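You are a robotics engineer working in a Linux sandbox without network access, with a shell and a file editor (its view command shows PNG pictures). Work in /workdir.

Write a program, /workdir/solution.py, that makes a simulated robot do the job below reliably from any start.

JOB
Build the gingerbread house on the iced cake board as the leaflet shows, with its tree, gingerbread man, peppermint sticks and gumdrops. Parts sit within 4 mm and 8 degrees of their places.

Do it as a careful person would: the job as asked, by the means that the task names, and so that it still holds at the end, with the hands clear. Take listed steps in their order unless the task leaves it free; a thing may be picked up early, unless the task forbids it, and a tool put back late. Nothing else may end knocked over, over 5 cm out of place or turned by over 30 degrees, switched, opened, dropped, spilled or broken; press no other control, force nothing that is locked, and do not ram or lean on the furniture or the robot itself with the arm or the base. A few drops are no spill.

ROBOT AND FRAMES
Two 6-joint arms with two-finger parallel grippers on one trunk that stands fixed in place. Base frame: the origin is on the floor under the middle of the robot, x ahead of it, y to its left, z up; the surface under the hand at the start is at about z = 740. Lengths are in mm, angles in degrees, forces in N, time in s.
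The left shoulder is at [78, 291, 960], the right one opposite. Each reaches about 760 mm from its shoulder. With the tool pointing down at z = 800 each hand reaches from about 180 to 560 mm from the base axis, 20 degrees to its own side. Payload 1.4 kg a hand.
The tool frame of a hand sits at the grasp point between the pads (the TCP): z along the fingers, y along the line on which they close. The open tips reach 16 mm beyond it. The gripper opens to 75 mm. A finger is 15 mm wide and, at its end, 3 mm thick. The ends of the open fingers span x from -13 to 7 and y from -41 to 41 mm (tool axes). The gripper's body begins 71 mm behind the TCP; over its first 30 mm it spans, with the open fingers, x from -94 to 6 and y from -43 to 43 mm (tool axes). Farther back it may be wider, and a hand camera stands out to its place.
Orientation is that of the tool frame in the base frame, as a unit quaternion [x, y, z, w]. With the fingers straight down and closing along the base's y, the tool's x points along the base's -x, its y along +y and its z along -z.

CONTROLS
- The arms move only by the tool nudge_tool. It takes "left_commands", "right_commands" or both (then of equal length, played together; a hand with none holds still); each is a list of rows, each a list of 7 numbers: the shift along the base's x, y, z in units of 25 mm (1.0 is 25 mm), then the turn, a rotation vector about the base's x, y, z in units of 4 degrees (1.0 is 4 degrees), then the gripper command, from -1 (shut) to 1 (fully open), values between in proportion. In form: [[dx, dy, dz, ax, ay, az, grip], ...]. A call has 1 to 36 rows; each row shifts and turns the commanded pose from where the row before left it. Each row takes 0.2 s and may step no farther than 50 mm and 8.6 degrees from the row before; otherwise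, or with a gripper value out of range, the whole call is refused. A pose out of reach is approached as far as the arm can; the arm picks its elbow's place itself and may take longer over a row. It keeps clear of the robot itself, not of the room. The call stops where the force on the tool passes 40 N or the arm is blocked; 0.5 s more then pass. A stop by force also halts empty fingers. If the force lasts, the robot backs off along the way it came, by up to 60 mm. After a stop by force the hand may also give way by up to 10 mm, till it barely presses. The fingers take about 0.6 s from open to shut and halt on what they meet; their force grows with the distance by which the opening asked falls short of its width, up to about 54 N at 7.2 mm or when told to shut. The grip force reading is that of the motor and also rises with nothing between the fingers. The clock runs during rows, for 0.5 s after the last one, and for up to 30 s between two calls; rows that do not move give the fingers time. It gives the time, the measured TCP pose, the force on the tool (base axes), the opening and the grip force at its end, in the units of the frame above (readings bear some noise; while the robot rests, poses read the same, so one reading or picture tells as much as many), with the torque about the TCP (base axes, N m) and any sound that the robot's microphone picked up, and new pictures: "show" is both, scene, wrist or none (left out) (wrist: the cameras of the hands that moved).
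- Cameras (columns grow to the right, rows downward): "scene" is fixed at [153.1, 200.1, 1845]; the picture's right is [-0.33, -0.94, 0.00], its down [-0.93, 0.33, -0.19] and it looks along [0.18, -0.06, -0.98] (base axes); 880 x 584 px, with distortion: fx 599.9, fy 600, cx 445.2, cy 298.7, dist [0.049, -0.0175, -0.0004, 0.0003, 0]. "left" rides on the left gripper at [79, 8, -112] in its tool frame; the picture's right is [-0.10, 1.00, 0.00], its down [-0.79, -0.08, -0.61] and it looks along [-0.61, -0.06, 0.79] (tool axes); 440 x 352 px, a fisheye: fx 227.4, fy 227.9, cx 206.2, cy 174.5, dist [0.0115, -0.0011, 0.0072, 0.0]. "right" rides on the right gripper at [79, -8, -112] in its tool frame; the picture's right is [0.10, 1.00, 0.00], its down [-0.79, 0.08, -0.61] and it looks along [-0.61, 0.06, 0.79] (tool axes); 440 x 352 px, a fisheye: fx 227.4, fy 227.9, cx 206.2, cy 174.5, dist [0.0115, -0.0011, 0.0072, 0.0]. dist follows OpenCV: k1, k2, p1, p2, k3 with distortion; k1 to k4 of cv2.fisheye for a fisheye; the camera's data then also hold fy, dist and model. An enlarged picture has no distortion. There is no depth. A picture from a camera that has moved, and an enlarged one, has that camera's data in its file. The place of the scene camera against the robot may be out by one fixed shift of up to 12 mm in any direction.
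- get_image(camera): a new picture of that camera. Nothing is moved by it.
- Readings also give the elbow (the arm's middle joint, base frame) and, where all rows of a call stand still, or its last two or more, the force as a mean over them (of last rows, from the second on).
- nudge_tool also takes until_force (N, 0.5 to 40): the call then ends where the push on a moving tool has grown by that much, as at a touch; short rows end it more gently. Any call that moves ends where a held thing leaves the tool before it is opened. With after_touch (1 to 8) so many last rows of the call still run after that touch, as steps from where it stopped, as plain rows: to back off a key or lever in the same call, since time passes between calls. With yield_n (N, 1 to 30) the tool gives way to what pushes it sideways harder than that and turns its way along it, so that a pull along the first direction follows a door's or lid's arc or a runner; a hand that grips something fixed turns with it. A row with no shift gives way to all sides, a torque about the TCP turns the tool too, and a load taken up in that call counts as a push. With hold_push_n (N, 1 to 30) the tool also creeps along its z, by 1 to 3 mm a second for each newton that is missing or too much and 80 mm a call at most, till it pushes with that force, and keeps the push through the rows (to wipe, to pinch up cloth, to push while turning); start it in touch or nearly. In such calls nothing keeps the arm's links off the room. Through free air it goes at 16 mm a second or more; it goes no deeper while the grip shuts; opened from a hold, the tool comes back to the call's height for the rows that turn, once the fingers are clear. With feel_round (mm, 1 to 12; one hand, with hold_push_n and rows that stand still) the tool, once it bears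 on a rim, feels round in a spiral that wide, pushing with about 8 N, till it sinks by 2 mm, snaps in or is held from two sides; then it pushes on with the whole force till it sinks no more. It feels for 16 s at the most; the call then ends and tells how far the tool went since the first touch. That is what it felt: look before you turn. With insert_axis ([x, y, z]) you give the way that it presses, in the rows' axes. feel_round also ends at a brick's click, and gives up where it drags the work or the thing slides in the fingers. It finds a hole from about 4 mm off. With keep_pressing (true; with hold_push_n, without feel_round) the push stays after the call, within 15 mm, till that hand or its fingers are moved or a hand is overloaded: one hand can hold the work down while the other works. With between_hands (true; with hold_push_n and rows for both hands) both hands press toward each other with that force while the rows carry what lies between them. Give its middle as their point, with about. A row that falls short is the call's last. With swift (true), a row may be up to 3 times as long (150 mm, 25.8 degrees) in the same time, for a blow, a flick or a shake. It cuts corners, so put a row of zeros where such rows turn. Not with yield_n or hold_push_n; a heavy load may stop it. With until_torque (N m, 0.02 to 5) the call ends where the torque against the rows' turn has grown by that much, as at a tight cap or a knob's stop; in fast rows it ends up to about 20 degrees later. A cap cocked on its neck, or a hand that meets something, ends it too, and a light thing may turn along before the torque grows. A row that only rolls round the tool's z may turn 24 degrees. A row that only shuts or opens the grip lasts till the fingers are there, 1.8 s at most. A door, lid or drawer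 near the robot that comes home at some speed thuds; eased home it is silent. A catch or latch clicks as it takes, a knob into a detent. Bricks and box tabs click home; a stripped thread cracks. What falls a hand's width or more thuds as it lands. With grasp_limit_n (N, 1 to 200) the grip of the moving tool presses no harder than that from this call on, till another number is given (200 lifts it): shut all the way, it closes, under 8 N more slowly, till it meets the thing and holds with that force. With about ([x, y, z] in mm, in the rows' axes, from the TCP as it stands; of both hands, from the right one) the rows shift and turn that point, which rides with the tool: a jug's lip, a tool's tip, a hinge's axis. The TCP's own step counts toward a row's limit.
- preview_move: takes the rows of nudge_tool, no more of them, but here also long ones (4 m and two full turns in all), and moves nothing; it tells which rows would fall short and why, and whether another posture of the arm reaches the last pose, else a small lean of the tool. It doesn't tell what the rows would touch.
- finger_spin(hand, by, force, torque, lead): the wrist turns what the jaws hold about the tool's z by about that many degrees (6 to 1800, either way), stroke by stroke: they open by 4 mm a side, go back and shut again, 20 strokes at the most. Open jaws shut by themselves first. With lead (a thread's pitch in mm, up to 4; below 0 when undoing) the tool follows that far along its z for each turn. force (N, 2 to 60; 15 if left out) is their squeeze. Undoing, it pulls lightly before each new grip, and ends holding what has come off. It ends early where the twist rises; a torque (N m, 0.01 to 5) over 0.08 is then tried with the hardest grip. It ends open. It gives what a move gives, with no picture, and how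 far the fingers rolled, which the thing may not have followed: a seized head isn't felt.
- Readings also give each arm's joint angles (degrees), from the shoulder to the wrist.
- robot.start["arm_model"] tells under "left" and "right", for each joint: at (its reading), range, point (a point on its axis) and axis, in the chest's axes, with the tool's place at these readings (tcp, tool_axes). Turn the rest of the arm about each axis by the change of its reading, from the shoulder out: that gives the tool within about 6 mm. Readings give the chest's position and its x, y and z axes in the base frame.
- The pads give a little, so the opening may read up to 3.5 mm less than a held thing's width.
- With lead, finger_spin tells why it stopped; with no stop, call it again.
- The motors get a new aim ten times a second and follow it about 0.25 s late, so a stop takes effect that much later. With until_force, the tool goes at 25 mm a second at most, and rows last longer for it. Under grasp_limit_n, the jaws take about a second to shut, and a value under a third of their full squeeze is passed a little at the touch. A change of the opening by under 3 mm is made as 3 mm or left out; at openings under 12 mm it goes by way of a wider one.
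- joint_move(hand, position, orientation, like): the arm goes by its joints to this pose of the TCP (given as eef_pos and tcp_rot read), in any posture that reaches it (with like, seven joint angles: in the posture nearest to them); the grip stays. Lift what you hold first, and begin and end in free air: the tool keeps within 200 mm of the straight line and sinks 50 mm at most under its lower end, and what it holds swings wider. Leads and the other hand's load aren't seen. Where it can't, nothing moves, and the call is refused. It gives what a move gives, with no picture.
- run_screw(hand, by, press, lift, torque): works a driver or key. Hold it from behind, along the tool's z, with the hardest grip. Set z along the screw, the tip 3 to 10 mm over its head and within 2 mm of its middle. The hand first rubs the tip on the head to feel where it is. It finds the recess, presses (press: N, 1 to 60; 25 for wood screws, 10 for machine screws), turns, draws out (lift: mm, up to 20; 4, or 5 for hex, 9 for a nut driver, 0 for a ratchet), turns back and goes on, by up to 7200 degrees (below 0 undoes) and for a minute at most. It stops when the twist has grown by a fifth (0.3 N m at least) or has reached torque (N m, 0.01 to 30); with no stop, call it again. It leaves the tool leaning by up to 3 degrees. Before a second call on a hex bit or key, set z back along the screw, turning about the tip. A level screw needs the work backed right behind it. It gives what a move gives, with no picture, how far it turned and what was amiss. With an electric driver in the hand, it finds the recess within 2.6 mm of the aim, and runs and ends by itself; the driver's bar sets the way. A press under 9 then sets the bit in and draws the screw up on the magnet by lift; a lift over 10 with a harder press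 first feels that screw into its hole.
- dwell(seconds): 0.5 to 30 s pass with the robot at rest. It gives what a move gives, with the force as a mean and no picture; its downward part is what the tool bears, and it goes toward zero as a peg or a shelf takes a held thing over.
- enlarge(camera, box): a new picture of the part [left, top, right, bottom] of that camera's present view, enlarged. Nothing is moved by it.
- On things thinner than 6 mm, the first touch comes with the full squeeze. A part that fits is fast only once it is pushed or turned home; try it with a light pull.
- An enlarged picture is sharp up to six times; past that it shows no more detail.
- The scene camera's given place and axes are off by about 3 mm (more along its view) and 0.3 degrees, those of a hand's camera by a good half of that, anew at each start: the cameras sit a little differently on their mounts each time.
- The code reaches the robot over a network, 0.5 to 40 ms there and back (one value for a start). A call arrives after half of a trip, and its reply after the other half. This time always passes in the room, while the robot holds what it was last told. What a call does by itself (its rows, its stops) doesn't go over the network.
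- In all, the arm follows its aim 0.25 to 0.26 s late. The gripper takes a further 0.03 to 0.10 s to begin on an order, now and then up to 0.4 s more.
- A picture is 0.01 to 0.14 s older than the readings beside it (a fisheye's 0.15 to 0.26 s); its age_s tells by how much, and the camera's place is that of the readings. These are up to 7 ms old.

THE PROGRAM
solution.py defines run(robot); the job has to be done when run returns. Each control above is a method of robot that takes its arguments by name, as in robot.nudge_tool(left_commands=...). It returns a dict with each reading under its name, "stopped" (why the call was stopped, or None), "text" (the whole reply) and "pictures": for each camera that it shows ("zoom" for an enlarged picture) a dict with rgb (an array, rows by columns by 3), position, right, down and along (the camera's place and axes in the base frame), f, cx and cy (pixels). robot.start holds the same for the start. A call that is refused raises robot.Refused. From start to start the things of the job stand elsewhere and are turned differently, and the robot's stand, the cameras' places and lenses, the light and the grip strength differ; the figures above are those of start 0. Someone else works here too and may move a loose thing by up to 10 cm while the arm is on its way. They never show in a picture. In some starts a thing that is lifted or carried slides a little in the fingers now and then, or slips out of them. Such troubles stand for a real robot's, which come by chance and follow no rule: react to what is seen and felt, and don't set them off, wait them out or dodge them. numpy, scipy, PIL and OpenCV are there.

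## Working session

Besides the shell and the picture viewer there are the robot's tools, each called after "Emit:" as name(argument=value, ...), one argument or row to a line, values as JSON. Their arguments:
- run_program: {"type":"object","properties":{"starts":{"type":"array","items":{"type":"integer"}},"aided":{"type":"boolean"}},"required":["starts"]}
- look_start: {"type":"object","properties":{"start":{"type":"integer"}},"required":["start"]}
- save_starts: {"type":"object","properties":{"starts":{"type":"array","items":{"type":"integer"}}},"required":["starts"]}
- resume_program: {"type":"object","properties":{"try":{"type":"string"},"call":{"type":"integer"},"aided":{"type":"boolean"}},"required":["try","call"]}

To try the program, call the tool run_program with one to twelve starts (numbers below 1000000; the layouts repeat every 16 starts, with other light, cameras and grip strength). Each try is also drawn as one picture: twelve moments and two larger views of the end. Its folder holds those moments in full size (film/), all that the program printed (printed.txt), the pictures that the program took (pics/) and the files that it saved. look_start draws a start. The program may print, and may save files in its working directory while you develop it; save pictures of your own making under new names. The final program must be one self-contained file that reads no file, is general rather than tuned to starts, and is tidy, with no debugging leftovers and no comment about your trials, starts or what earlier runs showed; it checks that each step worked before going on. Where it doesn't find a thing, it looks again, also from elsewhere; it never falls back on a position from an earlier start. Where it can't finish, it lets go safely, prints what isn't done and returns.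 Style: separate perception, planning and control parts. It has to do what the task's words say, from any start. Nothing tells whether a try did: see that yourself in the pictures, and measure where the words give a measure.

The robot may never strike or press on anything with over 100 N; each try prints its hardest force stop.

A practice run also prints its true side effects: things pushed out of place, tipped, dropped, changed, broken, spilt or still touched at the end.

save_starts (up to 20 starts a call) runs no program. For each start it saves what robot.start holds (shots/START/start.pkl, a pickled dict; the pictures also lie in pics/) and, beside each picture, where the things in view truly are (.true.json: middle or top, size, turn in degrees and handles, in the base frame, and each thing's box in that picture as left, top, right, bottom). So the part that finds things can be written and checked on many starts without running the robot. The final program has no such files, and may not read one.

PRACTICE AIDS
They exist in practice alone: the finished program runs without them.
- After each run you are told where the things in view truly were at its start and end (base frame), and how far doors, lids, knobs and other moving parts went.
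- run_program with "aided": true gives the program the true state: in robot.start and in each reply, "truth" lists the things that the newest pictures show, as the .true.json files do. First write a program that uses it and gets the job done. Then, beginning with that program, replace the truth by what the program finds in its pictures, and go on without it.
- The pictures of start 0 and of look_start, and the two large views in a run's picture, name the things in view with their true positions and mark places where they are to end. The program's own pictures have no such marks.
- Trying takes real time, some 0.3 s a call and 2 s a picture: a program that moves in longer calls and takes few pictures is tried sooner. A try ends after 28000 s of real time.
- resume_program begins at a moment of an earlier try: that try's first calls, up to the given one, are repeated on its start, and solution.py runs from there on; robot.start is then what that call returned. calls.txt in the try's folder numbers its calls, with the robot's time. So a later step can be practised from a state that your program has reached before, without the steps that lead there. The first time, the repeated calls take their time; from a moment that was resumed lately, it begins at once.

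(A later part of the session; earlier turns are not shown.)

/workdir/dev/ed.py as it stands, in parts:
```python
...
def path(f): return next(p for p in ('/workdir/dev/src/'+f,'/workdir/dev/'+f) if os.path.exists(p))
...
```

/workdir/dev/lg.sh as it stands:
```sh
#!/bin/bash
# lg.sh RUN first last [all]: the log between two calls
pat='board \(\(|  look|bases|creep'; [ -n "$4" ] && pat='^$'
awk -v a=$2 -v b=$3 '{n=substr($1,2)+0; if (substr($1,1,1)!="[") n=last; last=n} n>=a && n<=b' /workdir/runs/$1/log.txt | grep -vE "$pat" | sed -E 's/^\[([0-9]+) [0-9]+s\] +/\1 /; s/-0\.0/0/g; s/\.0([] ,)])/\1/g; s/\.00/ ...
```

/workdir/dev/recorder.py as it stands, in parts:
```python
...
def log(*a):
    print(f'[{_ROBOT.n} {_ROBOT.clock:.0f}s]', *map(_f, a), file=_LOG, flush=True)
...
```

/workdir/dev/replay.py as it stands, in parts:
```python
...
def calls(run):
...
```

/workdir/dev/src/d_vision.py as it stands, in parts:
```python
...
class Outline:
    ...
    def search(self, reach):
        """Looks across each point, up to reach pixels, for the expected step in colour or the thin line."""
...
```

```bash
cd /workdir/dev; ./lg.sh 038_start52 470 500 all | cut -c1-200; echo; ./lg.sh 038_start59 1105 1135 all | cut -c1-200; echo; ./lg.sh 038_start60 80 93 all| cut -c1-200; echo; ./lg.sh 038_start51 715 760 all | grep -v creep | cut -c1-200
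```

```text
470 creep 7.34 1.37 [-0.1 -0.7 0.1] [0 0.2 -1.1 0.8 0.5 -0.2]
471 creep 11.31 0.31 [0.1 0.1 -0.1] [0 0.2 -1 0.8 0.3 -0.2]
472 creep 14.70 -0.46 [-0.6 0.7 0.5] [0 0.2 -1 0.9 0.4 -0.2]
473 creep 16.92 0.69 [-0.5 0 0.4] [0 0.2 -1.1 0.9 0.5 -0.2]
474 creep 20.44 -0.62 [-0.2 0.8 0.2] [0 0.2 -1.1 0.9 0.4 -0.2]
475 creep 23.59 -0.27 [-0.4 0 0.3] [0 0.3 -1.2 1 0.4 -0.2]
478 board (((174,0.87),(152,0.95)),((293,0.93),(161,1))) part [2 0.4 0.8 -0.2 0 -0.1] hands ((2.23,0.46),(0.52,0.07))
478 SET roof [1.9 1.3 0.5 0.3 0.3 -0.2] (313,0.98) TRUE ([2.7 0.9 -0.2],0,38)
479 STATE 479 cpu 594.80
479 PLAN roof right 0.80 0 20 [0 -0.2 -1 0.3 1.2 22.9] 
482 look roof (208,0.98) (208,0.98) hand [-0.4 -0.2 2.3] thing [-2.3 0] -0.20
484 look roof (219,0.98) (219,0.98) hand [-0.5 -0.1 2.3] thing [-0.5 -0.2] 00
486 look roof (197,0.93) (197,0.93) hand [-0.6 -0.1 1.1] thing [-0.1 -0.2] 0.20
486 hover 10 [0.4 0.4 0.5] [0.1 -0.2 0.1]
487 creep 3.20 0.25 [-0.1 -0.3 0] [0 0.8 0.1 -0.8 0 0]
488 creep 6.71 -0.51 [-0.7 -0.2 0] [0 0.8 0.1 -0.8 0 0]
489 creep 9.27 0.43 [-0.4 0.2 0] [0 0.8 0 -0.8 0 0]
490 creep 11.04 -0.27 [-0.3 0.4 0] [0 0.4 0 -0.4 0 0]
491 look roof (208,0.94) (208,0.94) hand [0.1 0.1 -0.2] thing [0 0] -0.10
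491 down [-0.4 0.5 0.7] 39.40 0
492 gripped 19.50 5.60
493 creep 3.92 -0.44 [0.6 0.1 0] [0 -0.9 0 0.8 0 0]
494 creep 7.65 -0.73 [0.3 -0.2 0] [0.1 -0.9 0 0.8 0 0]
495 creep 10.31 0.33 [0.1 -0.6 0] [0 -0.9 0 0.8 0 0]
496 INTERRUPTED right stopped in row 1 (right hand): the held thing left the tool; the commanded pose is now the measured one ()
496 TROUBLE Stopped stopped in row 1 (right hand): the held thing left the tool; the commanded pose is now the measured one
499 INTERRUPTED right None (right hand out of reach, approached as far as the arm can: row 2 (row 2: the arm would meet the robot's body; short by 4 mm and 0 degrees))
499 GIVEN UP the right arm does not reach
500 STATE 500 cpu 598.51
500 PLAN lower tree half left 0.10 0 20 [0 0 -1 0 0 38] 

1105 creep 24.22 -1.17 [-0.1 0.3 0] [0 -0.2 -0.4 0.5 0 0]
1108 board (((192,0.90),(26,1)),((224,0.91),(16,1))) part [-0.4 0.9 0 0.3 -0.1 -0.1] hands ((3.26,0.48),(0.51,0.03))
1108 SET green gumdrop [0.4 1.9 0.4 0.6 -0.5 -0.2] (42,1) TRUE ([-0.9 1.8 -0.5],24,0)
1109 STATE 1109 cpu 299.01
1109 PLAN red gumdrop right 3.80 0 20 [0.1 0.3 -0.9 -0.6 -2.3 20.1] 
1111 look red gumdrop (37,0.95) (37,0.95) hand [-0.4 0.2 -1.1] thing [1.3 -0.3] -0.50
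1113 look red gumdrop (42,0.95) (42,0.95) hand [-0.1 0 -0.7] thing [0.1 0.5] -0.10
1115 look red gumdrop (44,0.98) (44,0.98) hand [-0.3 -0.4 -1.2] thing [-0.2 0.1] 0
1115 hover 10 [-0.8 -0.8 -1] [0.1 0 0.1]
1116 creep 1.16 0.63 [0.1 0.5 0] [0 0.2 0.3 -0.5 0 0]
1117 creep 4.91 -0.75 [0.5 0 0] [0 0.3 0.2 -0.5 0 0]
1118 creep 7.31 0.60 [0 0.2 0] [0 0.3 0.2 -0.5 0 0]
1119 creep 10.42 -0.42 [0.5 0 0] [0 0.3 0.1 -0.4 0 0]
1120 look red gumdrop (40,0.89) (40,0.89) hand [-0.2 0 -1.8] thing [0 0.1] 0
1120 down [-0.1 -0.4 -1.3] 39.60 0
1121 gripped 18.40 3.70
1122 creep 5.41 -1.39 [-1.2 0.2 0] [0 -0.4 0 0.3 0 0]
1123 creep 7.07 1.35 [-2.1 0.5 0] [0 -0.4 0 0.2 0 0]
1124 creep 10 1.42 [-1 0.3 0] [0 -0.4 0 0.1 0 0]
1125 creep 13.77 -0.77 [-1.8 0.3 0] [0 -0.4 0 0.2 0 0]
1126 lifted 18.40 4.80
1127 in hand (29,0.74) [0.1 0.7 0.9 0.2 0.1 0]
1128 INTERRUPTED right stopped in row 10 (right hand): the held thing left the tool; the commanded pose is now the measured one ()
1128 TROUBLE Stopped stopped in row 10 (right hand): the held thing left the tool; the commanded pose is now the measured one
1133 seek red gumdrop ((1,486,-346,0))
1133 PLAN red gumdrop right 3.70 0 20 [0.2 -0.2 -0.9 -1.7 1.7 20.1] 
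1135 look red gumdrop (30,0.88) (30,0.88) hand [-0.6 0 -0.5] thing [-2.4 2.5] -0.50

80 look board (439,0.98) (439,0.98) hand [-0.3 0 -0.4] thing [0.4 -1.2] 0.10
82 look board (485,0.99) (485,0.99) hand [-0.1 -0.1 -0.3] thing [-0.3 -0.2] -0.20
84 look board (478,0.96) (478,0.96) hand [-0.1 -0.2 0.3] thing [-0.2 -0.1] 0
84 hover 10 [-0.1 -0.6 0.1] [-0.1 -0.1 0.1]
85 creep 2.94 0.09 [0.5 0.2 0] [0 0.3 0.1 -0.4 0 0]
86 creep 6.94 -1 [-0.2 -0.3 0] [0 0.3 0.2 -0.4 0 0]
87 creep 8.57 1.37 [0.2 0.1 0] [0 0.3 0.2 -0.4 0 0]
88 creep 10.77 0.67 [-0.1 0 0] [0 0.2 0 -0.1 0 0]
89 look board (458,0.97) (458,0.97) hand [0.1 -0.3 -0.1] thing [-0.1 0] 0.10
89 down [0.5 -0.4 0.6] 41.10 0.10
90 gripped 21.10 4.80
92 INTERRUPTED right stopped in row 2 (right hand): the held thing left the tool; the commanded pose is now the measured one ()
92 TROUBLE Stopped stopped in row 2 (right hand): the held thing left the tool; the commanded pose is now the measured one

718 board (((309,0.97),(79,0.98)),((252,0.81),(97,0.96))) part [0.1 -0.3 -0.3 0.3 0.7 0.5] hands ((2.95,0.28),(0.96,0.20))
718 SET lower tree half [-0.3 -0.1 0.9 0.4 1.1 0.4] (176,0.97) TRUE ([-0.4 0.8 0],-1,0)
719 STATE 719 cpu 173.39
719 PLAN chimney right 0.50 0 20 [0.3 0 -1 -1.8 0 45.8] 
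721 seek chimney ((0.37,369,-366,23),(0.40,362,-364,117),(0.41,363,-370,3),(0.47,364,-374,93),(0.13,366,-367,62),(0.07,366,-367,151))
721 scattered 12 0.47 0.49
721 look chimney (21,0.49) (21,0.49) hand [0 -0.7 -0.2] thing [-4.4 1.7] -89.90
721 TROUBLE Lost lost sight of the chimney
725 seek chimney ((0.40,366,-366,32),(0.17,367,-369,120),(0.71,371,-370,1),(0.47,368,-368,92),(0.12,368,-368,60),(0.08,367,-371,150),(0.27,370,-375,152),(0.11,371,-370,-1
725 PLAN chimney right 0.50 0 20 [0.3 0 -1 -1.8 0 45.8] 
727 seek chimney ((0.93,372,-370,3),(0.47,364,-374,93))
727 look chimney (39,0.95) (39,0.95) hand [0.1 0 0] thing [2.5 -0.2] 2.20
729 look chimney (49,0.89) (49,0.89) hand [-0.1 0 0.1] thing [-0.4 0] 00
731 look chimney (68,0.85) (68,0.85) hand [0.5 -0.3 -1.5] thing [0.6 0.2] -0.10
731 hover 10 [1.1 -0.8 -1.9] [-0.1 -0.7 -0.2]
736 look chimney (80,0.92) (80,0.92) hand [0.1 0 -0.8] thing [0 0] 0
736 down [0.6 0.3 -0.5] 50.10 0.10
737 gripped 29.10 4.40
742 lifted 29.10 3.50
743 in hand (76,0.92) [1.4 0.1 -2.3 -0.3 1.6 -0.2]
745 INTERRUPTED right stopped in row 11 (right hand): the held thing left the tool; the commanded pose is now the measured one ()
745 TROUBLE Stopped stopped in row 11 (right hand): the held thing left the tool; the commanded pose is now the measured one
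749 seek chimney ((0.48,477,-254,3),(0.46,485,-255,92),(0.46,485,-255,92),(0.54,477,-254,-178),(0.11,474,-248,46),(0,473,-244,135),(0.12,476,-248,165),(0.18,475,-246,-106
749 PLAN chimney right 0.40 0 20 [0.3 0 -0.9 -2.4 0 45.6] 
751 seek chimney ((0.55,476,-259,-174),(0.10,478,-259,-105),(0.56,476,-258,11),(0.12,476,-255,105),(0.11,474,-253,121),(0.56,477,-258,-168))
751 scattered 12 0.57 0.57
751 look chimney (24,0.57) (24,0.57) hand [-0.3 0 -0.9] thing [-0.8 -3.6] 8.80
753 scattered 3 0.57 0.67
753 look chimney (45,0.67) (45,0.67) hand [2.7 0 2.3] thing [7.1 -0.2] 0.20
755 look chimney (40,0.48) (40,0.48) hand [-1.2 -0.3 -0.6] thing [-0.6 0.2] -0.10
755 TROUBLE Lost lost sight of the chimney
760 seek chimney ((0.31,481,-258,15),(0.58,487,-255,102),(0.23,479,-256,76),(0.33,479,-255,164),(0.14,484,-257,164),(0.12,486,-256,-105),(0.21,478,-251,45),(0.25,478,-252
760 PLAN chimney right 0.40 0 20 [0.3 0 -0.9 -2.4 0 45.6] 
```

```bash
cd /workdir/dev; cat > /tmp/ev.py <<'E'
import sys
sys.path.insert(0,'/workdir/dev')
from replay import calls
import numpy as np
def ev(run,a,b,key=None):
    d,C=calls(run)
    for n,name,args,r in C:
        if a<=n<=b and name in('nudge_tool','dwell'):
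            h='left' if 'left_commands' in args else 'right'
            t=r.get('truth') or []; t=t['things'] if isinstance(t,dict) else t
            print(n,h,len(args.get(h+'_commands',[])),'t',r['clock'],np.round(r[h+'_eef_pos']),'gap',r[h+'_finger_gap'],'F',r[h+'_finger_force'],r['stopped'] and r['stopped'][:60],[l for l in r['text'].split('\n') if 'sound' in l or 'heard' in l or 'thud' in l])
        elif a<=n<=b and key:
            t=r.get('truth') or []; t=t['things'] if isinstance(t,dict) else t
            print(n,[(x['centre'],x['yaw'],x['tilt']) for x in t if key in x['name']])
if __name__=='__main__':
    ev(sys.argv[1],int(sys.argv[2]),int(sys.argv[3]),sys.argv[4] if len(sys.argv)>4 else None)
E
cp /tmp/ev.py ev.py; ./py ev.py 038_start52 491 502 roof; ./py ev.py 038_start59 1120 1132 red; ./py ev.py 038_start51 736 749 chimney;  ./py ev.py 038_start60 89 95 board; for s in 51 52 59 60; do tail -12 ../runs/038_start$s/printed.txt | cut -c1-300; done
```

```text
491 [([213.0, -225.0, 752.0], -7.0, 0), ([326.0, 46.0, 839.0], -1.0, 38)]
492 right 3 t 705.8 [ 210. -213.  763.] gap 19.5 F 5.6 None []
493 right 1 t 706.6 [ 210. -213.  767.] gap 19.5 F 5.9 None []
494 right 1 t 707.3 [ 210. -213.  771.] gap 19.5 F 5.9 None []
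495 right 1 t 708.0 [ 210. -214.  774.] gap 19.5 F 5.9 None []
496 right 1 t 709.7 [ 210. -214.  778.] gap 11.5 F 3.3 stopped in row 1 (right hand): the held thing left the tool; []
497 right 1 t 710.4 [ 210. -213.  778.] gap 10.8 F 1.8 None []
498 right 3 t 711.7 [ 208. -213.  778.] gap 40.0 F 0.0 None []
499 right 9 t 712.7 [ 208. -213.  783.] gap 40.0 F 0.1 None []
500 right 0 t 713.7 [ 207. -213.  783.] gap 40.0 F 0.1 None []
501 left 19 t 718.2 [396. 390. 883.] gap 26.0 F 0.1 None []
502 [([214.0, -224.0, 752.0], -9.0, 0), ([326.0, 46.0, 839.0], -1.0, 38)]
1120 [([548.0, -323.0, 750.0], 134.0, 0)]
1121 right 3 t 1392.6 [ 549. -330.  765.] gap 18.4 F 3.7 None []
1122 right 2 t 1393.5 [ 548. -330.  770.] gap 18.4 F 5.0 None []
1123 right 1 t 1394.2 [ 547. -329.  772.] gap 18.4 F 4.8 None []
1124 right 1 t 1394.9 [ 548. -330.  775.] gap 18.4 F 4.8 None []
1125 right 1 t 1395.7 [ 547. -330.  779.] gap 18.4 F 4.7 None []
1126 right 6 t 1397.4 [ 551. -330.  797.] gap 18.4 F 4.8 None []
1127 [([551.0, -324.0, 780.0], 135.0, 0)]
1128 right 36 t 1401.4 [ 415. -318. 1039.] gap 0.0 F 17.0 stopped in row 10 (right hand): the held thing left the tool ['heard: thud']
1129 right 1 t 1402.1 [ 416. -317. 1040.] gap 0.0 F 16.8 None []
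1130 right 3 t 1403.4 [ 415. -317. 1040.] gap 40.0 F 0.0 None []
1131 right 9 t 1405.7 [ 415. -316. 1102.] gap 40.0 F 0.1 None []
1132 right 13 t 1409.0 [ 379. -325. 1032.] gap 40.0 F 0.2 None []
736 [([367.0, -375.0, 763.0], 1.0, 0)]
737 right 3 t 974.0 [ 367. -374.  783.] gap 29.1 F 4.4 None []
738 right 1 t 974.7 [ 369. -374.  789.] gap 29.1 F 4.2 None []
739 right 1 t 975.5 [ 368. -374.  792.] gap 29.1 F 4.4 None []
740 right 1 t 976.2 [ 368. -374.  796.] gap 29.1 F 3.7 None []
741 right 1 t 977.0 [ 368. -374.  798.] gap 29.1 F 4.0 None []
742 right 6 t 978.7 [ 366. -374.  816.] gap 29.1 F 3.5 None []
743 [([366.0, -374.0, 795.0], 1.0, 0)]
744 left 28 t 985.2 [ 234.  375. 1084.] gap 15.6 F 0.0 None []
745 right 25 t 988.3 [ 454. -166.  910.] gap 13.5 F 0.1 stopped in row 11 (right hand): the held thing left the tool ['heard: thud']
746 right 1 t 989.0 [ 455. -165.  909.] gap 0.0 F 21.5 None []
747 right 3 t 990.8 [ 454. -165.  907.] gap 50.4 F 0.2 None []
748 right 9 t 993.2 [ 454. -165.  963.] gap 50.4 F 0.0 None []
749 [([479.0, -264.0, 757.0], 9.0, 87)]
89 [([509.0, -12.0, 752.0], -88.0, 0)]
90 right 3 t 190.7 [507. -22. 770.] gap 21.1 F 4.8 None []
91 right 16 t 194.4 [476. -20. 774.] gap 20.3 F 2.0 None []
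92 right 2 t 196.2 [481. -20. 779.] gap 4.7 F 0.0 stopped in row 2 (right hand): the held thing left the tool; []
93 right 1 t 196.9 [485. -18. 782.] gap 0.0 F 20.7 None []
94 right 3 t 198.3 [484. -19. 781.] gap 41.1 F 0.2 None []
95 right 9 t 200.6 [487. -19. 844.] gap 41.1 F 0.1 None []
Giving up a step: the door does not stay in its place
Not done: door
Giving up a step: the right arm does not reach
Giving up a step: the yellow gumdrop does not stay in its place
Not done: roof, chimney, yellow gumdrop
Giving up a step: the door does not stay in its place
Not done: door
Giving up a step: the left arm does not reach
Not done: upper tree half
```

```bash
cd /workdir/runs; grep -l "left the tool" */log.txt; cat > /tmp/sl.py <<'E'
import re,glob,numpy as np
for f in sorted(glob.glob('/workdir/runs/0[23][0-9]_*/log.txt')):
    if not ('029' in f or '038' in f): continue
    part=None; out=[]; n=0
    for l in open(f):
        m=re.search(r'PLAN (.*?) (left|right)',l)
        if m: part=m.group(1); held=False
        if 'lifted' in l: held=True; n+=1
        if 'SET' in l: held=False
        m=re.search(r'^\[(\d+).*(?:in hand \S+|board .* part) \[([^\]]*)\]',l)
        if m and held:
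            v=np.array(m.group(2).split(),float)
            if np.linalg.norm(v[:3])>3.3 or np.linalg.norm(v[3:])>4: out.append(f"{m.group(1)} {part} {'H' if 'in hand' in l else ''}{v.round(0).astype(int).tolist()}".replace(', ',' '))
    print(f[14:25],n,'; '.join(out))
E
cd ../dev; ./py /tmp/sl.py
```

```text
029_start33/log.txt
030_start41/log.txt
032_start41/log.txt
033_start33/log.txt
038_start51/log.txt
038_start52/log.txt
038_start59/log.txt
038_start60/log.txt
039_start55/log.txt
029_start32 6 
029_start33 2 
029_start34 4 133 wall [0 -3 -10 7 -2 -2]
029_start35 7 134 wall [-1 0 4 0 0 0]; 411 doorway gable [-2 3 0 0 1 0]; 450 roof [0 0 0 5 3 0]
029_start36 7 164 wall [2 0 4 0 0 0]; 435 roof [0 0 0 -5 3 0]
029_start40 6 271 window gable [2 0 3 0 0 0]; 518 roof [0 0 0 -3 3 1]; 548 roof [0 0 0 4 -3 0]
029_start41 7 
029_start42 7 132 wall [0 0 3 0 0 0]; 238 door [1 -1 3 0 0 0]; 318 window gable [-1 1 4 2 0 0]; 445 roof [0 0 0 5 3 0]; 470 roof [0 0 0 5 2 0]
029_start45 7 484 roof [0 0 1 5 -2 0]; 506 roof [0 0 0 3 -3 0]; 606 roof [0 0 0 -4 1 1]
029_start46 7 641 roof [0 0 0 4 2 0]
038_start49 15 566 roof [0 -1 0 -7 0 0]; 586 roof [0 -1 0 -7 0 0]; 606 roof [0 -1 0 -8 0 0]; 944 man [2 0 4 0 1 0]
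038_start51 16 645 roof [0 0 0 -4 0 0]
038_start52 13 285 window gable [1 0 -7 0 1 0]; 463 roof [0 0 0 -4 1 0]
038_start53 16 300 window gable [1 0 -3 0 -1 0]; 488 roof [0 -1 0 -5 0 0]; 554 roof [0 1 0 6 0 0]; 574 roof [0 1 0 6 0 0]; 593 roof [0 1 0 7 2 0]; 615 roof [0 0 0 8 2 -1]; 636 roof [0 1 0 5 1 0]; 657 roof [0 0 1 5 1 0]; 677 roof [0 0 0 5 1 -1]; 727 roof [0 -1 -1 6 1 0]; 774 roof [0 1 0 7 1 -1]; 795 roof [0 1 0 6 1 0]; 815 roof [0 1 0 7 1 0]; 876 roof [0 0 -5 -2 -1 0]; 917 roof [0 -1 0 -4 0 0]; 942 roof [0 -1 0 -4 1 0]; 957 roof [3 3 0 0 1 0]; 1100 man [2 0 3 0 0 -1]; 1414 stick [-4 0 0 0 -1 0]
038_start54 16 124 wall [3 0 -3 0 -3 0]; 412 window gable [-2 0 4 0 -1 0]; 598 roof [0 0 0 -6 -1 0]; 657 roof [0 1 0 4 1 0]
038_start55 15 651 roof [0 0 0 5 0 0]; 725 roof [0 0 0 -6 -2 0]; 761 roof [0 0 0 -5 -1 0]; 800 roof [4 0 0 0 2 0]; 939 man [2 0 4 0 1 0]
038_start58 15 459 roof [0 0 0 5 0 0]; 676 lower tree half [-1 1 -1 2 -8 1]; 820 chimney [0 0 1 -1 4 0]; 900 yellow gumdrop [0 2 4 -2 0 0]; 953 green gumdrop [0 2 4 0 0 0]; 1009 red gumdrop [-5 0 7 0 1 0]
038_start59 16 626 roof [0 1 0 7 1 0]; 653 roof [0 0 0 -4 -1 0]; 715 roof [0 0 0 4 0 0]; 1027 yellow gumdrop [3 1 -2 -1 0 0]
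038_start60 17 805 roof [0 1 0 5 0 0]; 895 roof [0 0 0 -4 0 0]; 993 chimney H[0 -3 -1 2 0 0]
038_start63 15 594 roof [0 0 0 -4 0 0]; 774 lower tree half [-1 -3 -1 0 0 -2]; 794 chimney H[0 3 -1 -2 0 -1]
```

```bash
cd /workdir/dev; cat > /tmp/door.py <<'E'
import sys,re,glob
sys.path.insert(0,'/workdir/dev')
from replay import calls
import numpy as np
for run in sys.argv[1:]:
    d,C=calls(run)
    L=open(d+'/log.txt').read().split('\n')
    i=[k for k,l in enumerate(L) if 'PLAN door ' in l][0]
    a=int(re.match(r'\[(\d+)',[l for l in L[i:] if ' hover ' in l][0]).group(1))
    out=[]
    for n,name,args,r in C:
        if a-2<=n<=a+16 and name=='nudge_tool':
            h='left' if 'left_commands' in args else 'right'
            s=''.join(l[6:] for l in r['text'].split('\n') if 'heard' in l)
            out.append(f"{(args[h+'_commands'][-1][6]+1)*37.5:.1f}{'L%g'%args['grasp_limit_n'] if 'grasp_limit_n' in args else ''}:z{r[h+'_eef_pos'][2]:.0f},{r[h+'_finger_gap']},{r[h+'_finger_force']}{'!'+s if s else ''}")
            if s: break
    print(run,' '.join(out))
E
./py /tmp/door.py 038_start{49,51,54,55,59,63,52,53,58,60}; ./py /tmp/door.py 029_start{32,33,35,36,40,41,42,45,46} | sed -E 's/ [0-9.]+:z[0-9]+,[0-9.]+,0\.[0-9]//g'
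```

```text
038_start49 28.8:z838,28.7,0.1 28.8:z824,28.7,0.0 28.8:z821,28.7,0.0 28.8:z818,28.7,0.1 28.8:z815,28.7,0.0 28.8:z812,28.7,0.0 28.8:z809,28.7,0.1 28.8:z806,29.0,0.8 28.8:z803,29.4,0.1! crash
038_start51 28.8:z837,29.1,0.0 28.8:z821,29.1,0.0 28.8:z820,29.1,0.1 28.8:z816,29.1,0.0 28.8:z814,29.1,0.0 28.8:z811,29.1,0.1 28.8:z807,29.1,0.1 28.8:z804,29.1,0.0 28.8:z802,29.1,0.1 28.8:z797,28.8,0.0! crash
038_start54 28.8:z834,28.8,0.0 28.8:z821,28.8,0.0 28.8:z818,28.8,0.1 28.8:z815,28.8,0.0 28.8:z812,28.8,0.1 28.8:z809,28.8,0.1 28.8:z806,28.8,0.1 28.8:z804,28.8,0.1 28.8:z800,29.0,0.5 28.8:z797,29.0,1.3! crash
038_start55 28.8:z838,29.3,0.2 28.8:z821,29.3,0.0 28.8:z820,29.3,0.0 28.8:z816,29.3,0.1 28.8:z813,29.3,0.0 28.8:z810,29.3,0.1 28.8:z807,29.3,0.0 28.8:z804,29.3,0.0 28.8:z800,27.4,4.8! crash
038_start59 28.8:z830,28.8,0.1 28.8:z813,28.8,0.1 28.8:z810,28.8,0.0 28.8:z808,28.8,0.0 28.8:z804,28.8,0.1 28.8:z801,28.8,0.2 28.8:z798,28.8,0.1 28.8:z796,28.8,0.0 28.8:z794,29.2,2.4 28.8:z790,28.6,0.0! crash
038_start63 28.8:z835,28.8,0.1 28.8:z821,28.8,0.1 28.8:z818,28.8,0.2 28.8:z815,28.8,0.0 28.8:z812,28.8,0.0 28.8:z809,28.8,0.0 28.8:z807,28.8,0.1 28.8:z803,28.8,0.0 28.8:z800,28.8,0.2 28.8:z796,28.4,0.0! crash
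038_start52 28.8:z835,29.1,0.0 28.8:z822,29.1,0.0 28.8:z819,29.1,0.0 28.8:z816,29.1,0.1 28.8:z814,29.1,0.0 28.8:z810,29.1,0.1 28.8:z808,29.1,0.0 28.8:z804,29.1,0.1 28.8:z801,29.1,0.0 28.8:z798,29.4,8.9 28.8:z796,29.4,10.1 28.8:z794,29.8,10.4 28.8:z792,29.4,10.1 28.8:z791,29.8,10.9 28.8:z793,29.4,9.5 28.8:z796,29.4,9.6 28.8:z800,29.4,9.6
038_start53 28.8:z835,28.9,0.0 28.8:z821,28.9,0.1 28.8:z819,28.9,0.1 28.8:z816,28.9,0.0 28.8:z812,28.9,0.2 28.8:z809,28.9,0.1 28.8:z806,28.9,0.1 28.8:z803,28.9,0.1 28.8:z801,29.4,3.8 28.8:z798,29.8,4.8 28.8:z796,29.9,5.8 28.8:z793,29.8,5.8 28.8:z791,29.9,6.2 28.8:z795,29.8,5.6 28.8:z798,29.8,5.2 28.8:z801,29.8,5.4 28.8:z804,29.8,5.6
038_start58 28.8:z831,28.9,0.1 28.8:z819,28.9,0.1 28.8:z816,28.9,0.0 28.8:z813,28.9,0.1 28.8:z809,28.9,0.0 28.8:z807,28.9,0.1 28.8:z803,28.9,0.0 28.8:z801,28.9,0.0 28.8:z798,29.6,5.5 28.8:z796,29.6,6.6 28.8:z794,29.6,7.8 28.8:z792,29.6,7.8 28.8:z789,29.6,7.8 28.8:z790,29.6,5.9 28.8:z793,29.6,6.4 28.8:z797,29.6,6.4 28.8:z800,29.6,6.1
038_start60 28.8:z835,28.6,0.1 28.8:z820,28.6,0.0 28.8:z818,28.6,0.0 28.8:z816,28.6,0.1 28.8:z812,28.6,0.2 28.8:z810,28.6,0.0 28.8:z807,28.6,0.0 28.8:z804,28.6,0.0 28.8:z801,28.6,0.2 28.8:z799,29.1,3.0 28.8:z796,29.6,5.3 28.8:z794,29.9,6.4 28.8:z792,29.9,6.7 28.8:z789,29.9,6.9 28.8:z792,29.9,6.1 28.8:z796,29.9,5.5 28.8:z799,29.9,5.6
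029_start32 0.0L5:z784,29.6,8.0 0.0:z789,29.6,8.1 0.0:z792,29.6,8.0 0.0:z794,29.6,8.1 0.0:z797,29.6,7.9 0.0:z799,29.6,7.5 0.0:z817,29.6,8.2 0.0:z843,29.6,8.2
029_start33 0.0L5:z788,25.6,0.0! crash
029_start35 0.0L5:z785,29.9,2.9 0.0:z789,29.9,3.3 0.0:z792,29.9,3.5 0.0:z794,29.9,3.4 0.0:z798,29.9,3.5 0.0:z818,29.9,3.1 0.0:z825,29.9,3.3
029_start36 0.0L5:z784,29.8,4.3 0.0:z789,29.8,4.2 0.0:z792,29.8,3.9 0.0:z796,29.8,3.9 0.0:z798,29.8,4.1 0.0:z817,29.8,4.4 0.0:z825,29.8,3.7
029_start40 0.0L5:z785,29.5,7.6 0.0:z790,29.5,8.1 0.0:z792,29.5,7.9 0.0:z796,29.5,8.2 0.0:z799,29.5,7.3 0.0:z818,29.5,7.8 0.0:z824,29.5,8.1
029_start41 0.0L5:z782,29.8,6.4 0.0:z787,29.8,6.7 0.0:z789,29.8,6.4 0.0:z793,29.8,7.0 0.0:z794,29.8,6.2 0.0:z795,29.8,6.2 0.0:z814,29.8,6.4 0.0:z820,29.8,6.3
029_start42 0.0L5:z784,29.8,5.0 0.0:z789,29.8,5.8 0.0:z791,29.8,5.5 0.0:z796,29.8,5.5 0.0:z797,29.8,5.5 0.0:z798,29.8,5.6 0.0:z818,29.8,6.2 0.0:z844,29.8,5.7
029_start45 0.0L5:z784,29.7,4.8 0.0:z790,29.7,4.8 0.0:z794,29.7,5.3 0.0:z797,29.7,5.4 0.0:z798,29.7,4.7 0.0:z815,29.7,4.8 0.0:z817,29.7,4.4
029_start46 0.0L5:z785,29.6,8.5 0.0:z790,29.6,8.5 0.0:z793,29.6,8.0 0.0:z796,29.6,8.4 0.0:z799,29.6,8.2 0.0:z818,29.6,8.3 0.0:z822,29.6,8.0
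```

```bash
cd /workdir/runs; cat 034_start33/log.txt | grep -v -E "creep|look" | cut -c1-260 | head -70; echo; sed -n '/^def run/,$p' 034_start33/solution.py | awk '/^def run/{n++} n==2' | head -60
```

```text
[185 0s] resumed /workdir/runs/029_start33/state_185.npy 0.39
[191 353s]   hover 10.00 [-0.4 0.4 -0.9] [-0.1 -0.3 -0.0]
[198 360s] TEST 1 tree 42.60 (35.60,0.70,1.10,None) (35.60,0.80,0.90,None)
[201 363s] TEST 1 tree 41.60 (35.00,1.70,1.50,None) (35.00,2.50,0.90,None)
[204 367s] TEST 1 tree 42.00 (33.80,5.40,1.10,None) (33.60,6.80,1.50,None)
[207 370s] TEST 1 tree 41.60 (35.00,2.10,1.10,None) (35.00,2.10,0.90,None)
[210 373s] TEST 1 tree 42.00 (35.20,1.50,1.10,None) (35.20,1.20,1.00,None)
[213 376s] TEST 1 tree 42.20 (35.60,0.80,1.10,None) (35.60,1.60,0.90,None)
[216 379s] TEST 1 tree 42.40 (35.60,0.90,1.30,None) (35.60,1.00,0.90,None)
[219 382s] TEST 1 tree 41.60 (35.60,0.20,1.10,None) (32.80,21.40,1.00,None)
[222 385s] TEST 3 tree 42.40 (33.80,6.30,1.30,None) (33.80,6.80,0.90,None)
[225 387s] TEST 3 tree 41.80 (33.80,6.10,1.10,None) (33.80,6.10,0.90,None)
[228 391s] TEST 3 tree 41.80 (32.80,13.80,1.70,None) (33.60,6.80,0.90,None)
[231 394s] TEST 3 tree 41.60 (33.80,7.10,1.10,None) (33.80,6.40,0.90,None)
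[234 397s] TEST 3 tree 41.80 (33.80,6.20,1.10,None) (33.80,6.80,0.90,None)
[237 400s] TEST 3 tree 41.80 (32.80,13.80,1.60,None) (33.60,6.10,0.90,None)
[240 403s] TEST 3 tree 41.60 (33.80,6.50,1.10,None) (33.80,6.50,0.90,None)
[243 406s] TEST 3 tree 41.80 (32.80,13.10,1.60,None) (33.60,8.10,0.90,None)
[245 410s] PLAN door left [-1.0 0.0 0.0] [0.0 0.5 -0.9] 29.80
[251 420s]   hover 10.00 [-0.1 0.0 -0.4] [0.4 -0.1 -0.1]
[255 426s] TEST 200 34.50 30.40 (30.60,0.10,0.90,None) (30.60,0.10,0.90,None)
[257 427s] TEST 200 34.50 30.20 (30.60,0.00,0.70,None) (30.60,0.00,0.70,None)
[259 429s] TEST 200 34.50 30.00 (29.60,0.10,0.90,None) (29.60,0.10,0.90,None)
[261 430s] TEST 200 34.50 29.80 (29.60,0.00,0.90,None) (29.60,0.00,0.90,None)
[263 432s] TEST 200 34.50 29.60 (29.60,0.10,0.90,None) (29.60,0.10,0.90,None)
[265 434s] TEST 200 34.50 29.40 (29.60,0.00,0.90,None) (29.60,0.00,0.90,None)
[267 436s] TEST 200 34.50 29.20 (29.60,0.10,0.90,None) (29.60,0.10,0.90,None)
[269 438s] TEST 200 34.50 29.00 (28.60,0.00,0.90,None) (28.60,0.00,0.90,None)
[271 439s] TEST 200 34.50 28.80 (28.60,0.10,0.70,None) (28.60,0.10,0.70,None)
[273 441s] TEST 200 34.50 28.60 (28.60,0.10,0.70,None) (28.60,0.10,0.70,None)
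[275 442s] TEST 200 24.50 30.40 (30.60,0.00,0.90,None) (30.60,0.00,0.90,None)
[277 444s] TEST 200 24.50 30.20 (30.60,0.00,0.90,None) (30.60,0.00,0.90,None)
[279 446s] TEST 200 24.50 30.00 (29.60,0.10,0.80,None) (29.60,0.10,0.80,None)
[281 447s] TEST 200 24.50 29.80 (29.60,0.00,0.70,None) (29.60,0.00,0.70,None)
[283 449s] TEST 200 24.50 29.60 (29.60,0.00,0.70,None) (29.60,0.00,0.70,None)
[285 450s] TEST 200 24.50 29.40 (29.60,0.00,0.70,None) (29.60,0.00,0.70,None)
[287 452s] TEST 200 24.50 29.20 (29.60,0.00,0.90,None) (29.60,0.00,0.90,None)
[289 454s] TEST 200 24.50 29.00 (28.60,0.10,0.90,None) (28.60,0.10,0.90,None)
[291 456s] TEST 200 24.50 28.80 (28.60,0.10,0.90,None) (28.60,0.10,0.90,None)
[293 458s] TEST 200 24.50 28.60 (28.60,0.00,1.30,None) (28.60,0.00,1.30,None)
[296 461s] TEST 2 34.50 30.40 (28.60,0.10,1.20,None) (28.60,0.10,1.20,None)
[298 462s] TEST 2 34.50 30.20 (30.60,0.10,0.70,None) (30.60,0.10,0.70,None)
[300 464s] TEST 2 34.50 30.00 (30.60,0.10,0.90,None) (30.60,0.10,0.90,None)
[302 466s] TEST 2 34.50 29.80 (28.60,0.00,0.90,None) (28.60,0.00,0.90,None)
[304 468s] TEST 2 34.50 29.60 (27.60,0.00,0.90,None) (27.60,0.00,0.90,None)
[306 470s] TEST 2 34.50 29.40 (28.60,0.10,0.70,None) (28.60,0.10,0.70,None)
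[308 472s] TEST 2 34.50 29.20 (27.60,0.00,0.90,None) (27.60,0.00,0.90,None)
[310 473s] TEST 2 34.50 29.00 (27.60,0.00,0.70,None) (27.60,0.00,0.70,None)
[312 475s] TEST 2 34.50 28.80 (27.60,0.20,0.70,None) (27.60,0.20,0.70,None)
[314 476s] TEST 2 34.50 28.60 (27.60,0.00,0.90,None) (27.60,0.00,0.90,None)
[316 478s] TEST 2 24.50 30.40 (30.60,0.10,0.90,None) (30.60,0.10,0.90,None)
[318 480s] TEST 2 24.50 30.20 (30.60,0.10,1.00,None) (30.60,0.10,1.00,None)
[320 482s] TEST 2 24.50 30.00 (29.60,0.10,0.70,None) (29.60,0.10,0.70,None)
[322 483s] TEST 2 24.50 29.80 (29.60,0.10,0.70,None) (29.60,0.10,0.70,None)
[324 485s] TEST 2 24.50 29.60 (29.60,0.00,0.70,None) (29.60,0.00,0.70,None)
[326 487s] TEST 2 24.50 29.40 (29.60,0.10,1.30,None) (29.60,0.10,1.30,None)
[328 489s] TEST 2 24.50 29.20 (29.60,0.10,0.90,None) (29.60,0.10,0.90,None)
[330 490s] TEST 2 24.50 29.00 (28.60,0.10,0.90,None) (28.60,0.10,0.90,None)
[332 492s] TEST 2 24.50 28.80 (28.60,0.10,0.70,None) (28.60,0.10,0.70,None)
[334 494s] TEST 2 24.50 28.60 (28.60,0.10,1.20,None) (28.60,0.10,1.20,None)
[338 498s] WEDGE 29.60 [0.5 -1.2 0.6] (((243.00,479.00,773.00),-98.00,0))
[339 499s] WEDGE 31 True [-14.9 -1.0 -26.8] 29.60 0.10 (((243.00,479.00,773.00),-98.00,0))
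[340 500s] WEDGE 28 True [-13.8 -0.8 -24.9] 29.60 0.20 (((243.00,479.00,773.00),-98.00,0))
[341 501s] WEDGE 25 True [-12.6 -0.6 -22.2] 29.60 0.10 (((243.00,479.00,773.00),-98.00,0))
[342 501s] WEDGE 22 True [-11.1 0.1 -19.1] 29.60 0.00 (((243.00,479.00,773.00),-98.00,0))
[343 502s] WEDGE 19 True [-9.2 -0.3 -16.4] 29.60 0.10 (((243.00,479.00,773.00),-98.00,0))
[344 503s] WEDGE 16 True [-7.5 -0.6 -14.0] 29.60 0.10 (((243.00,479.00,773.00),-98.00,0))
[345 504s] WEDGE 13 True [-6.7 -0.2 -11.5] 30.00 2.60 (((243.00,480.00,773.00),-98.00,0))
[347 505s] WEDGE 10 True [-3.9 0.1 -7.8] 30.00 2.50 (((243.00,480.00,773.00),-98.00,0))
[349 506s] WEDGE 7 True [-3.2 -0.2 -5.0] 29.80 2.00 (((244.00,480.00,773.00),-98.00,0))

def run(robot):
    scene = Scene([Arm(robot, hand) for hand in ("left", "right")])
    resumed(scene)
    steps = next(g for g in leaflet() if g)
    def g(opening, rows, **o):
        t = _ROBOT.clock; h = arm.hand; arm.opening = opening
        r = robot.nudge_tool(**{h + "_commands": [[0] * 6 + [2 * opening / WIDEST - 1]] * rows}, **o); arm._note(r)
        if "crash" in r["text"]: log("CRASH", r[h + "_finger_gap"], r["stopped"], r["clock"] - t); raise Trouble("crash")
        return r[h + "_finger_gap"], r[h + "_finger_force"], r["clock"] - t, r["stopped"]
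    tree = scene.named("upper tree half")[0]
    arm = scene.arms[0]
    options = [t for t in reachable_transfers([arm], tree, Step("upper tree half", shift(*TREE_PLACE)), scene.board.world) if t.grasp.width > 30 and t.lean == 0]
    if options:
        transfer = options[0]
        height = hover_over(scene, transfer, 0.4)
        arm.creep(shift(z=height) @ transfer.pick_pose(), transfer.pick_pose())
        for limit in (1, 3):
            for rep in range(8):
                a = g(42, 1); b = g(0, 1, grasp_limit_n=limit); c = g(0, 2); log("TEST", limit, "tree", a[0], b, c)
        g(55, 2); back_off(scene, arm)
    transfer = plan_group(scene, steps)[0]
    arm, part, grasp = transfer.arm, transfer.part, transfer.grasp
    log("PLAN", part.name, arm.hand, grasp.local[:3, 1], grasp.local[:3, 2], grasp.width)
    height = hover_over(scene, transfer, 0.4)
    arm.close_in(shift(z=42) @ transfer.pick_pose(), -Z)
    for limit in (200, 2):
        g(40, 1, grasp_limit_n=limit)
        for start in (34.5, 24.5):
            for asked in np.arange(30.4, 28.5, -0.2):
                a = g(start, 1); b = g(asked, 1); log("TEST", limit, start, asked, b, b)
    for asked in (29.4, 29.6, 29.2, 29.8, 29.0):
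        g(25, 1); 
        if 29.2 < g(asked, 1)[0] < 29.7: break
    arm.close_in(shift(z=34) @ transfer.pick_pose(), -Z)
    look_at_loose(scene, arm, part, 2, 1.5, 0.3)
    door = lambda: [(x['centre'], x['yaw'], x['tilt']) for x in _ROBOT.truth if 'door c' in x['name']]
    log("WEDGE", arm.gap, pose_twist(inverse(shift(z=34) @ transfer.pick_pose()) @ arm.tool.world)[:3], door())
    for z in range(34, 3, -3):
        ok = arm.creep(shift(z=z) @ transfer.pick_pose(), shift(z=z - 3) @ transfer.pick_pose(), stall=7)
        log("WEDGE", z - 3, ok, (inverse(transfer.pick_pose()) @ arm.tool.world)[:3, 3], arm.gap, arm.squeeze, door())
        if not ok: break
    draw_out(arm, Z, 14, 30); log("WEDGE lifted", arm.gap, arm.squeeze, door())
    arm.close_up(apply(part.world, corners(part)))


# ---------------- development only ----------------
import pickle as _pickle, sys as _sys, traceback as _tb, time as _time
class _Recorder:
    def __init__(s, robot):
        s._r, s.start, s.Refused, s.n = robot, robot.start, robot.Refused, 0
        s._f = open('calls.pkl', 'wb'); s._dump('start', {}, robot.start); s.clock = 0; s.base = 0; s.truth = robot.start.get('truth')
    def _dump(s, name, args, reply):
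        light = dict(reply)
        if 'pictures' in light: light['pictures'] = {k: {a: b for a, b in p.items() if a != 'rgb'} for k, p in light['pictures'].items()}
        _pickle.dump((s.n, name, args, light), s._f); s._f.flush()
    def __getattr__(s, name):
        def call(**args):
            s.n += 1
            reply = getattr(s._r, name)(**args); s._dump(name, args, reply); s.clock = reply.get('clock', s.clock)
            if reply.get('truth'):
```

```bash
cd /workdir/runs; cat 031_start41/log.txt | grep -v -E "creep|look" | cut -c1-260 | head -50;  echo; cat 033_start33/log.txt | grep -v -E "creep|look" | cut -c1-260 | head -40; cat /tmp/exp.py
```

```text
[417 0s] resumed /workdir/runs/029_start41/state_417.npy 0.58
[417 0s] PLAN chimney right [0.0 1.0 0.0] [0.3 0.0 -1.0] 30
[419 556s] seek chimney ((0.89,519,-436,20),(0.24,514,-438,122))
[423 562s]   hover 10.00 [0.6 0.7 -0.0] [-0.2 0.1 -0.0]
[430 569s] TEST 1 4 34.10 (28.30,3.40,1.90,None) (28.80,5.70,1.00,None)
[433 573s] TEST 1 8 37.70 (28.60,7.40,1.90,None) (28.80,5.90,1.00,None)
[436 577s] TEST 1 20 49.70 (29.30,3.10,2.10,None) (29.30,2.80,1.00,None)
[439 580s] TEST 2 4 34.30 (28.60,6.20,1.70,None) (28.60,5.90,1.00,None)
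[442 584s] TEST 2 8 37.70 (28.80,6.20,1.30,None) (28.80,5.80,1.00,None)
[445 588s] TEST 2 20 49.70 (28.80,5.60,2.30,None) (28.80,5.60,1.00,None)
[448 592s] TEST 3 4 33.60 (28.30,7.40,1.80,None) (28.60,6.00,0.90,None)
[451 595s] TEST 3 8 38.40 (29.00,3.60,1.40,None) (29.00,3.70,0.90,None)
[454 600s] TEST 3 20 50.20 (28.80,4.40,2.10,None) (28.80,3.70,0.90,None)
[457 603s] TEST 5 4 33.80 (28.30,8.40,1.10,None) (28.30,8.20,0.90,None)
[460 606s] TEST 5 8 38.40 (29.00,3.80,1.30,None) (29.00,3.60,1.00,None)
[463 610s] TEST 5 20 49.90 (28.80,4.50,2.10,None) (28.80,4.20,1.00,None)
[466 613s] TEST 7 4 33.80 (28.80,5.30,1.20,None) (28.80,5.60,0.90,None)
[469 617s] TEST 7 8 37.90 (28.80,5.40,1.40,None) (28.80,5.70,0.90,None)
[472 621s] TEST 7 20 49.70 (28.80,5.20,2.20,None) (28.80,5.60,0.90,None)
[475 624s] TEST 1 4 33.60 (30.00,1.00,1.00,None) (30.00,1.10,0.90,None)
[478 627s] TEST 1 8 37.90 (29.30,2.20,1.10,None) (29.30,1.60,0.90,None)
[481 631s] TEST 1 20 50.40 (29.50,1.10,2.10,None) (29.50,1.30,1.00,None)
[484 634s] TEST 2 4 34.60 (28.60,5.70,1.10,None) (28.60,6.00,1.00,None)
[487 638s] TEST 2 8 37.70 (28.80,6.30,1.40,None) (28.80,5.90,0.90,None)
[490 642s] TEST 2 20 49.70 (29.30,2.80,2.20,None) (29.30,2.30,0.90,None)
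[493 645s] TEST 3 4 34.30 (28.60,7.00,1.20,None) (28.60,7.50,0.90,None)
[496 649s] TEST 3 8 38.40 (29.00,3.10,1.30,None) (29.00,2.90,0.90,None)
[499 653s] TEST 3 20 50.20 (28.80,4.60,2.10,None) (28.80,4.60,0.90,None)
[502 656s] TEST 5 4 33.80 (28.30,7.70,1.10,None) (28.30,8.20,1.00,None)
[505 659s] TEST 5 8 38.40 (29.00,3.80,1.30,None) (29.00,3.70,1.00,None)
[508 664s] TEST 5 20 49.90 (28.80,4.40,2.10,None) (28.80,4.20,1.00,None)
[511 667s] TEST 7 4 33.80 (28.30,8.00,1.20,None) (28.30,8.50,0.90,None)
[514 670s] TEST 7 8 38.40 (28.10,11.50,1.60,None) (28.10,11.40,0.90,None)
[517 674s] TEST 7 20 49.90 (28.80,4.70,2.10,None) (28.80,5.10,0.90,None)
[520 679s] TEST 1 4 33.80 (28.60,5.50,2.10,None) (28.80,5.30,1.00,None)
[523 682s] TEST 1 8 38.60 (29.30,3.40,1.30,None) (29.30,2.00,1.00,None)
[526 686s] TEST 1 20 50.20 (28.80,4.30,2.10,None) (28.80,3.60,1.00,None)
[529 689s] TEST 2 4 33.80 (28.80,5.10,1.20,None) (28.80,4.60,0.90,None)
[532 693s] TEST 2 8 37.90 (28.80,4.90,1.40,None) (28.80,5.20,0.90,None)
[535 697s] TEST 2 20 50.60 (29.30,2.60,2.20,None) (29.30,3.00,0.90,None)
[538 700s] TEST 3 4 34.30 (29.00,3.30,0.90,None) (29.00,3.20,0.90,None)
[541 704s] TEST 3 8 37.90 (28.80,4.20,1.30,None) (28.80,4.30,1.00,None)
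[544 708s] TEST 3 20 49.90 (28.80,5.20,2.10,None) (28.80,5.10,1.00,None)
[547 711s] TEST 5 4 34.80 (28.80,4.90,1.10,None) (28.80,5.10,1.00,None)
[550 714s] TEST 5 8 38.60 (28.30,7.20,1.90,None) (28.30,7.00,1.00,None)
[553 719s] TEST 5 20 50.40 (28.80,3.00,2.10,None) (28.80,3.40,1.00,None)
[556 722s] TEST 7 4 33.80 (28.30,7.70,1.10,None) (28.30,7.30,1.00,None)
[559 725s] TEST 7 8 38.40 (27.80,10.70,1.30,None) (27.80,10.50,1.00,None)
[562 729s] TEST 7 20 49.90 (28.30,8.30,2.20,None) (28.30,8.60,0.90,None)
[565 732s] TEST 1 4 34.30 (28.80,4.70,1.20,None) (28.80,3.70,0.90,None)

[185 0s] resumed /workdir/runs/029_start33/state_185.npy 0.39
[185 0s] PLAN door left [-1.0 0.0 0.0] [0.0 0.5 -0.9] 29.80
[191 355s]   hover 10.00 [-0.7 1.0 0.1] [0.4 -0.2 -0.1]
[197 362s] CRASH 25.60 stopped in row 1 (left hand): the held thing left the tool; the commanded pose is now the measured one 1.40
Traceback (most recent call last):
  File "solution.py", line 2155, in run
    try: _run(_ROBOT)
         ~~~~^^^^^^^^
  File "solution.py", line 2032, in run
    b = g(0, 1, grasp_limit_n=limit)
  File "solution.py", line 2026, in g
    if "crash" in r["text"]: log("CRASH", r[h + "_finger_gap"], r["stopped"], r["clock"] - t); raise Trouble("crash")
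                                                                                               ^^^^^^^^^^^^^^^^^^^^^^
<run_path>.Trouble: crash
def run(robot):
    scene = Scene([Arm(robot, hand) for hand in ("left", "right")]); resumed(scene)
    GRIP_SPOTS["lower tree half"] = []
    steps = {s.name: s for g in _leaflet() for s in g}
    def g(arm, ask, rows=1, **k):
        t = robot.clock; arm.opening = ask
        r = robot.nudge_tool(**{arm.hand + "_commands": [[0] * 6 + [2 * ask / 75 - 1]] * rows}, **k); arm._note(r)
        if "crash" in r["text"] or r["stopped"]: log("CRASH", ask, arm.gap, arm.squeeze, r["stopped"]); raise Trouble("crash")
        return f"{arm.gap:.1f}/{arm.squeeze:.1f}"
    def down(name, k=0):
        part = scene.named(name)[k]; t = plan_transfer(scene, part, steps[name])
        h = hover_over(scene, t, 0.5); t.arm.creep(t.pick_pose(h), t.pick_pose()); log("DOWN", name, t.arm.hand, t.grasp.width); return t.arm, t
    def away(arm, t):
        arm.grip(t.grasp.width + 14); draw_out(arm, Z, 14, 60)
    try:
        arm, t = down("stick")
        for limit in (8, 10, 14, 18):
            for first in (30, 20, 14):
                g(arm, first, 2); log("STICK limit", limit, "from", first, g(arm, 0, 1, grasp_limit_n=limit), g(arm, 0, 1), g(arm, 0, 3))
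        for ask in (10, 9.5, 9, 8.5, 8, 7.5, 7, 6.5):
            out = []
            for first in (13, 15, 20):
                g(arm, first + 4, 1, grasp_limit_n=200); g(arm, first); out += [first, g(arm, ask), g(arm, ask)]
            log("STICK ask", ask, *out)
        away(arm, t)
    except Trouble as e: log("T", e)
    try:
        arm, t = down("lower tree half")
        for ask in (35.5, 35, 34.6, 34.2, 33.8, 33.4, 33, 32.5):
            out = []
            for up in (3.2, 4.5, 6.2, 9):
                g(arm, ask + up + 4, 1, grasp_limit_n=200); g(arm, ask + up); out += [up, g(arm, ask), g(arm, ask)]
            log("TREE ask", ask, *out)
        away(arm, t)
    except Trouble as e: log("T", e); away(arm, t)
    arm, t = down("door")
    for ask in (30, 29.7, 29.4, 29.1, 28.8, 28.5, 28.2, 27.9):
        out = []
        for up in (3.2, 3.2, 4.5, 6.2):
            g(arm, ask + up + 4, 1, grasp_limit_n=200); g(arm, ask + up); out += [up, g(arm, ask), g(arm, ask)]
        log("DOOR ask", ask, *out)
```

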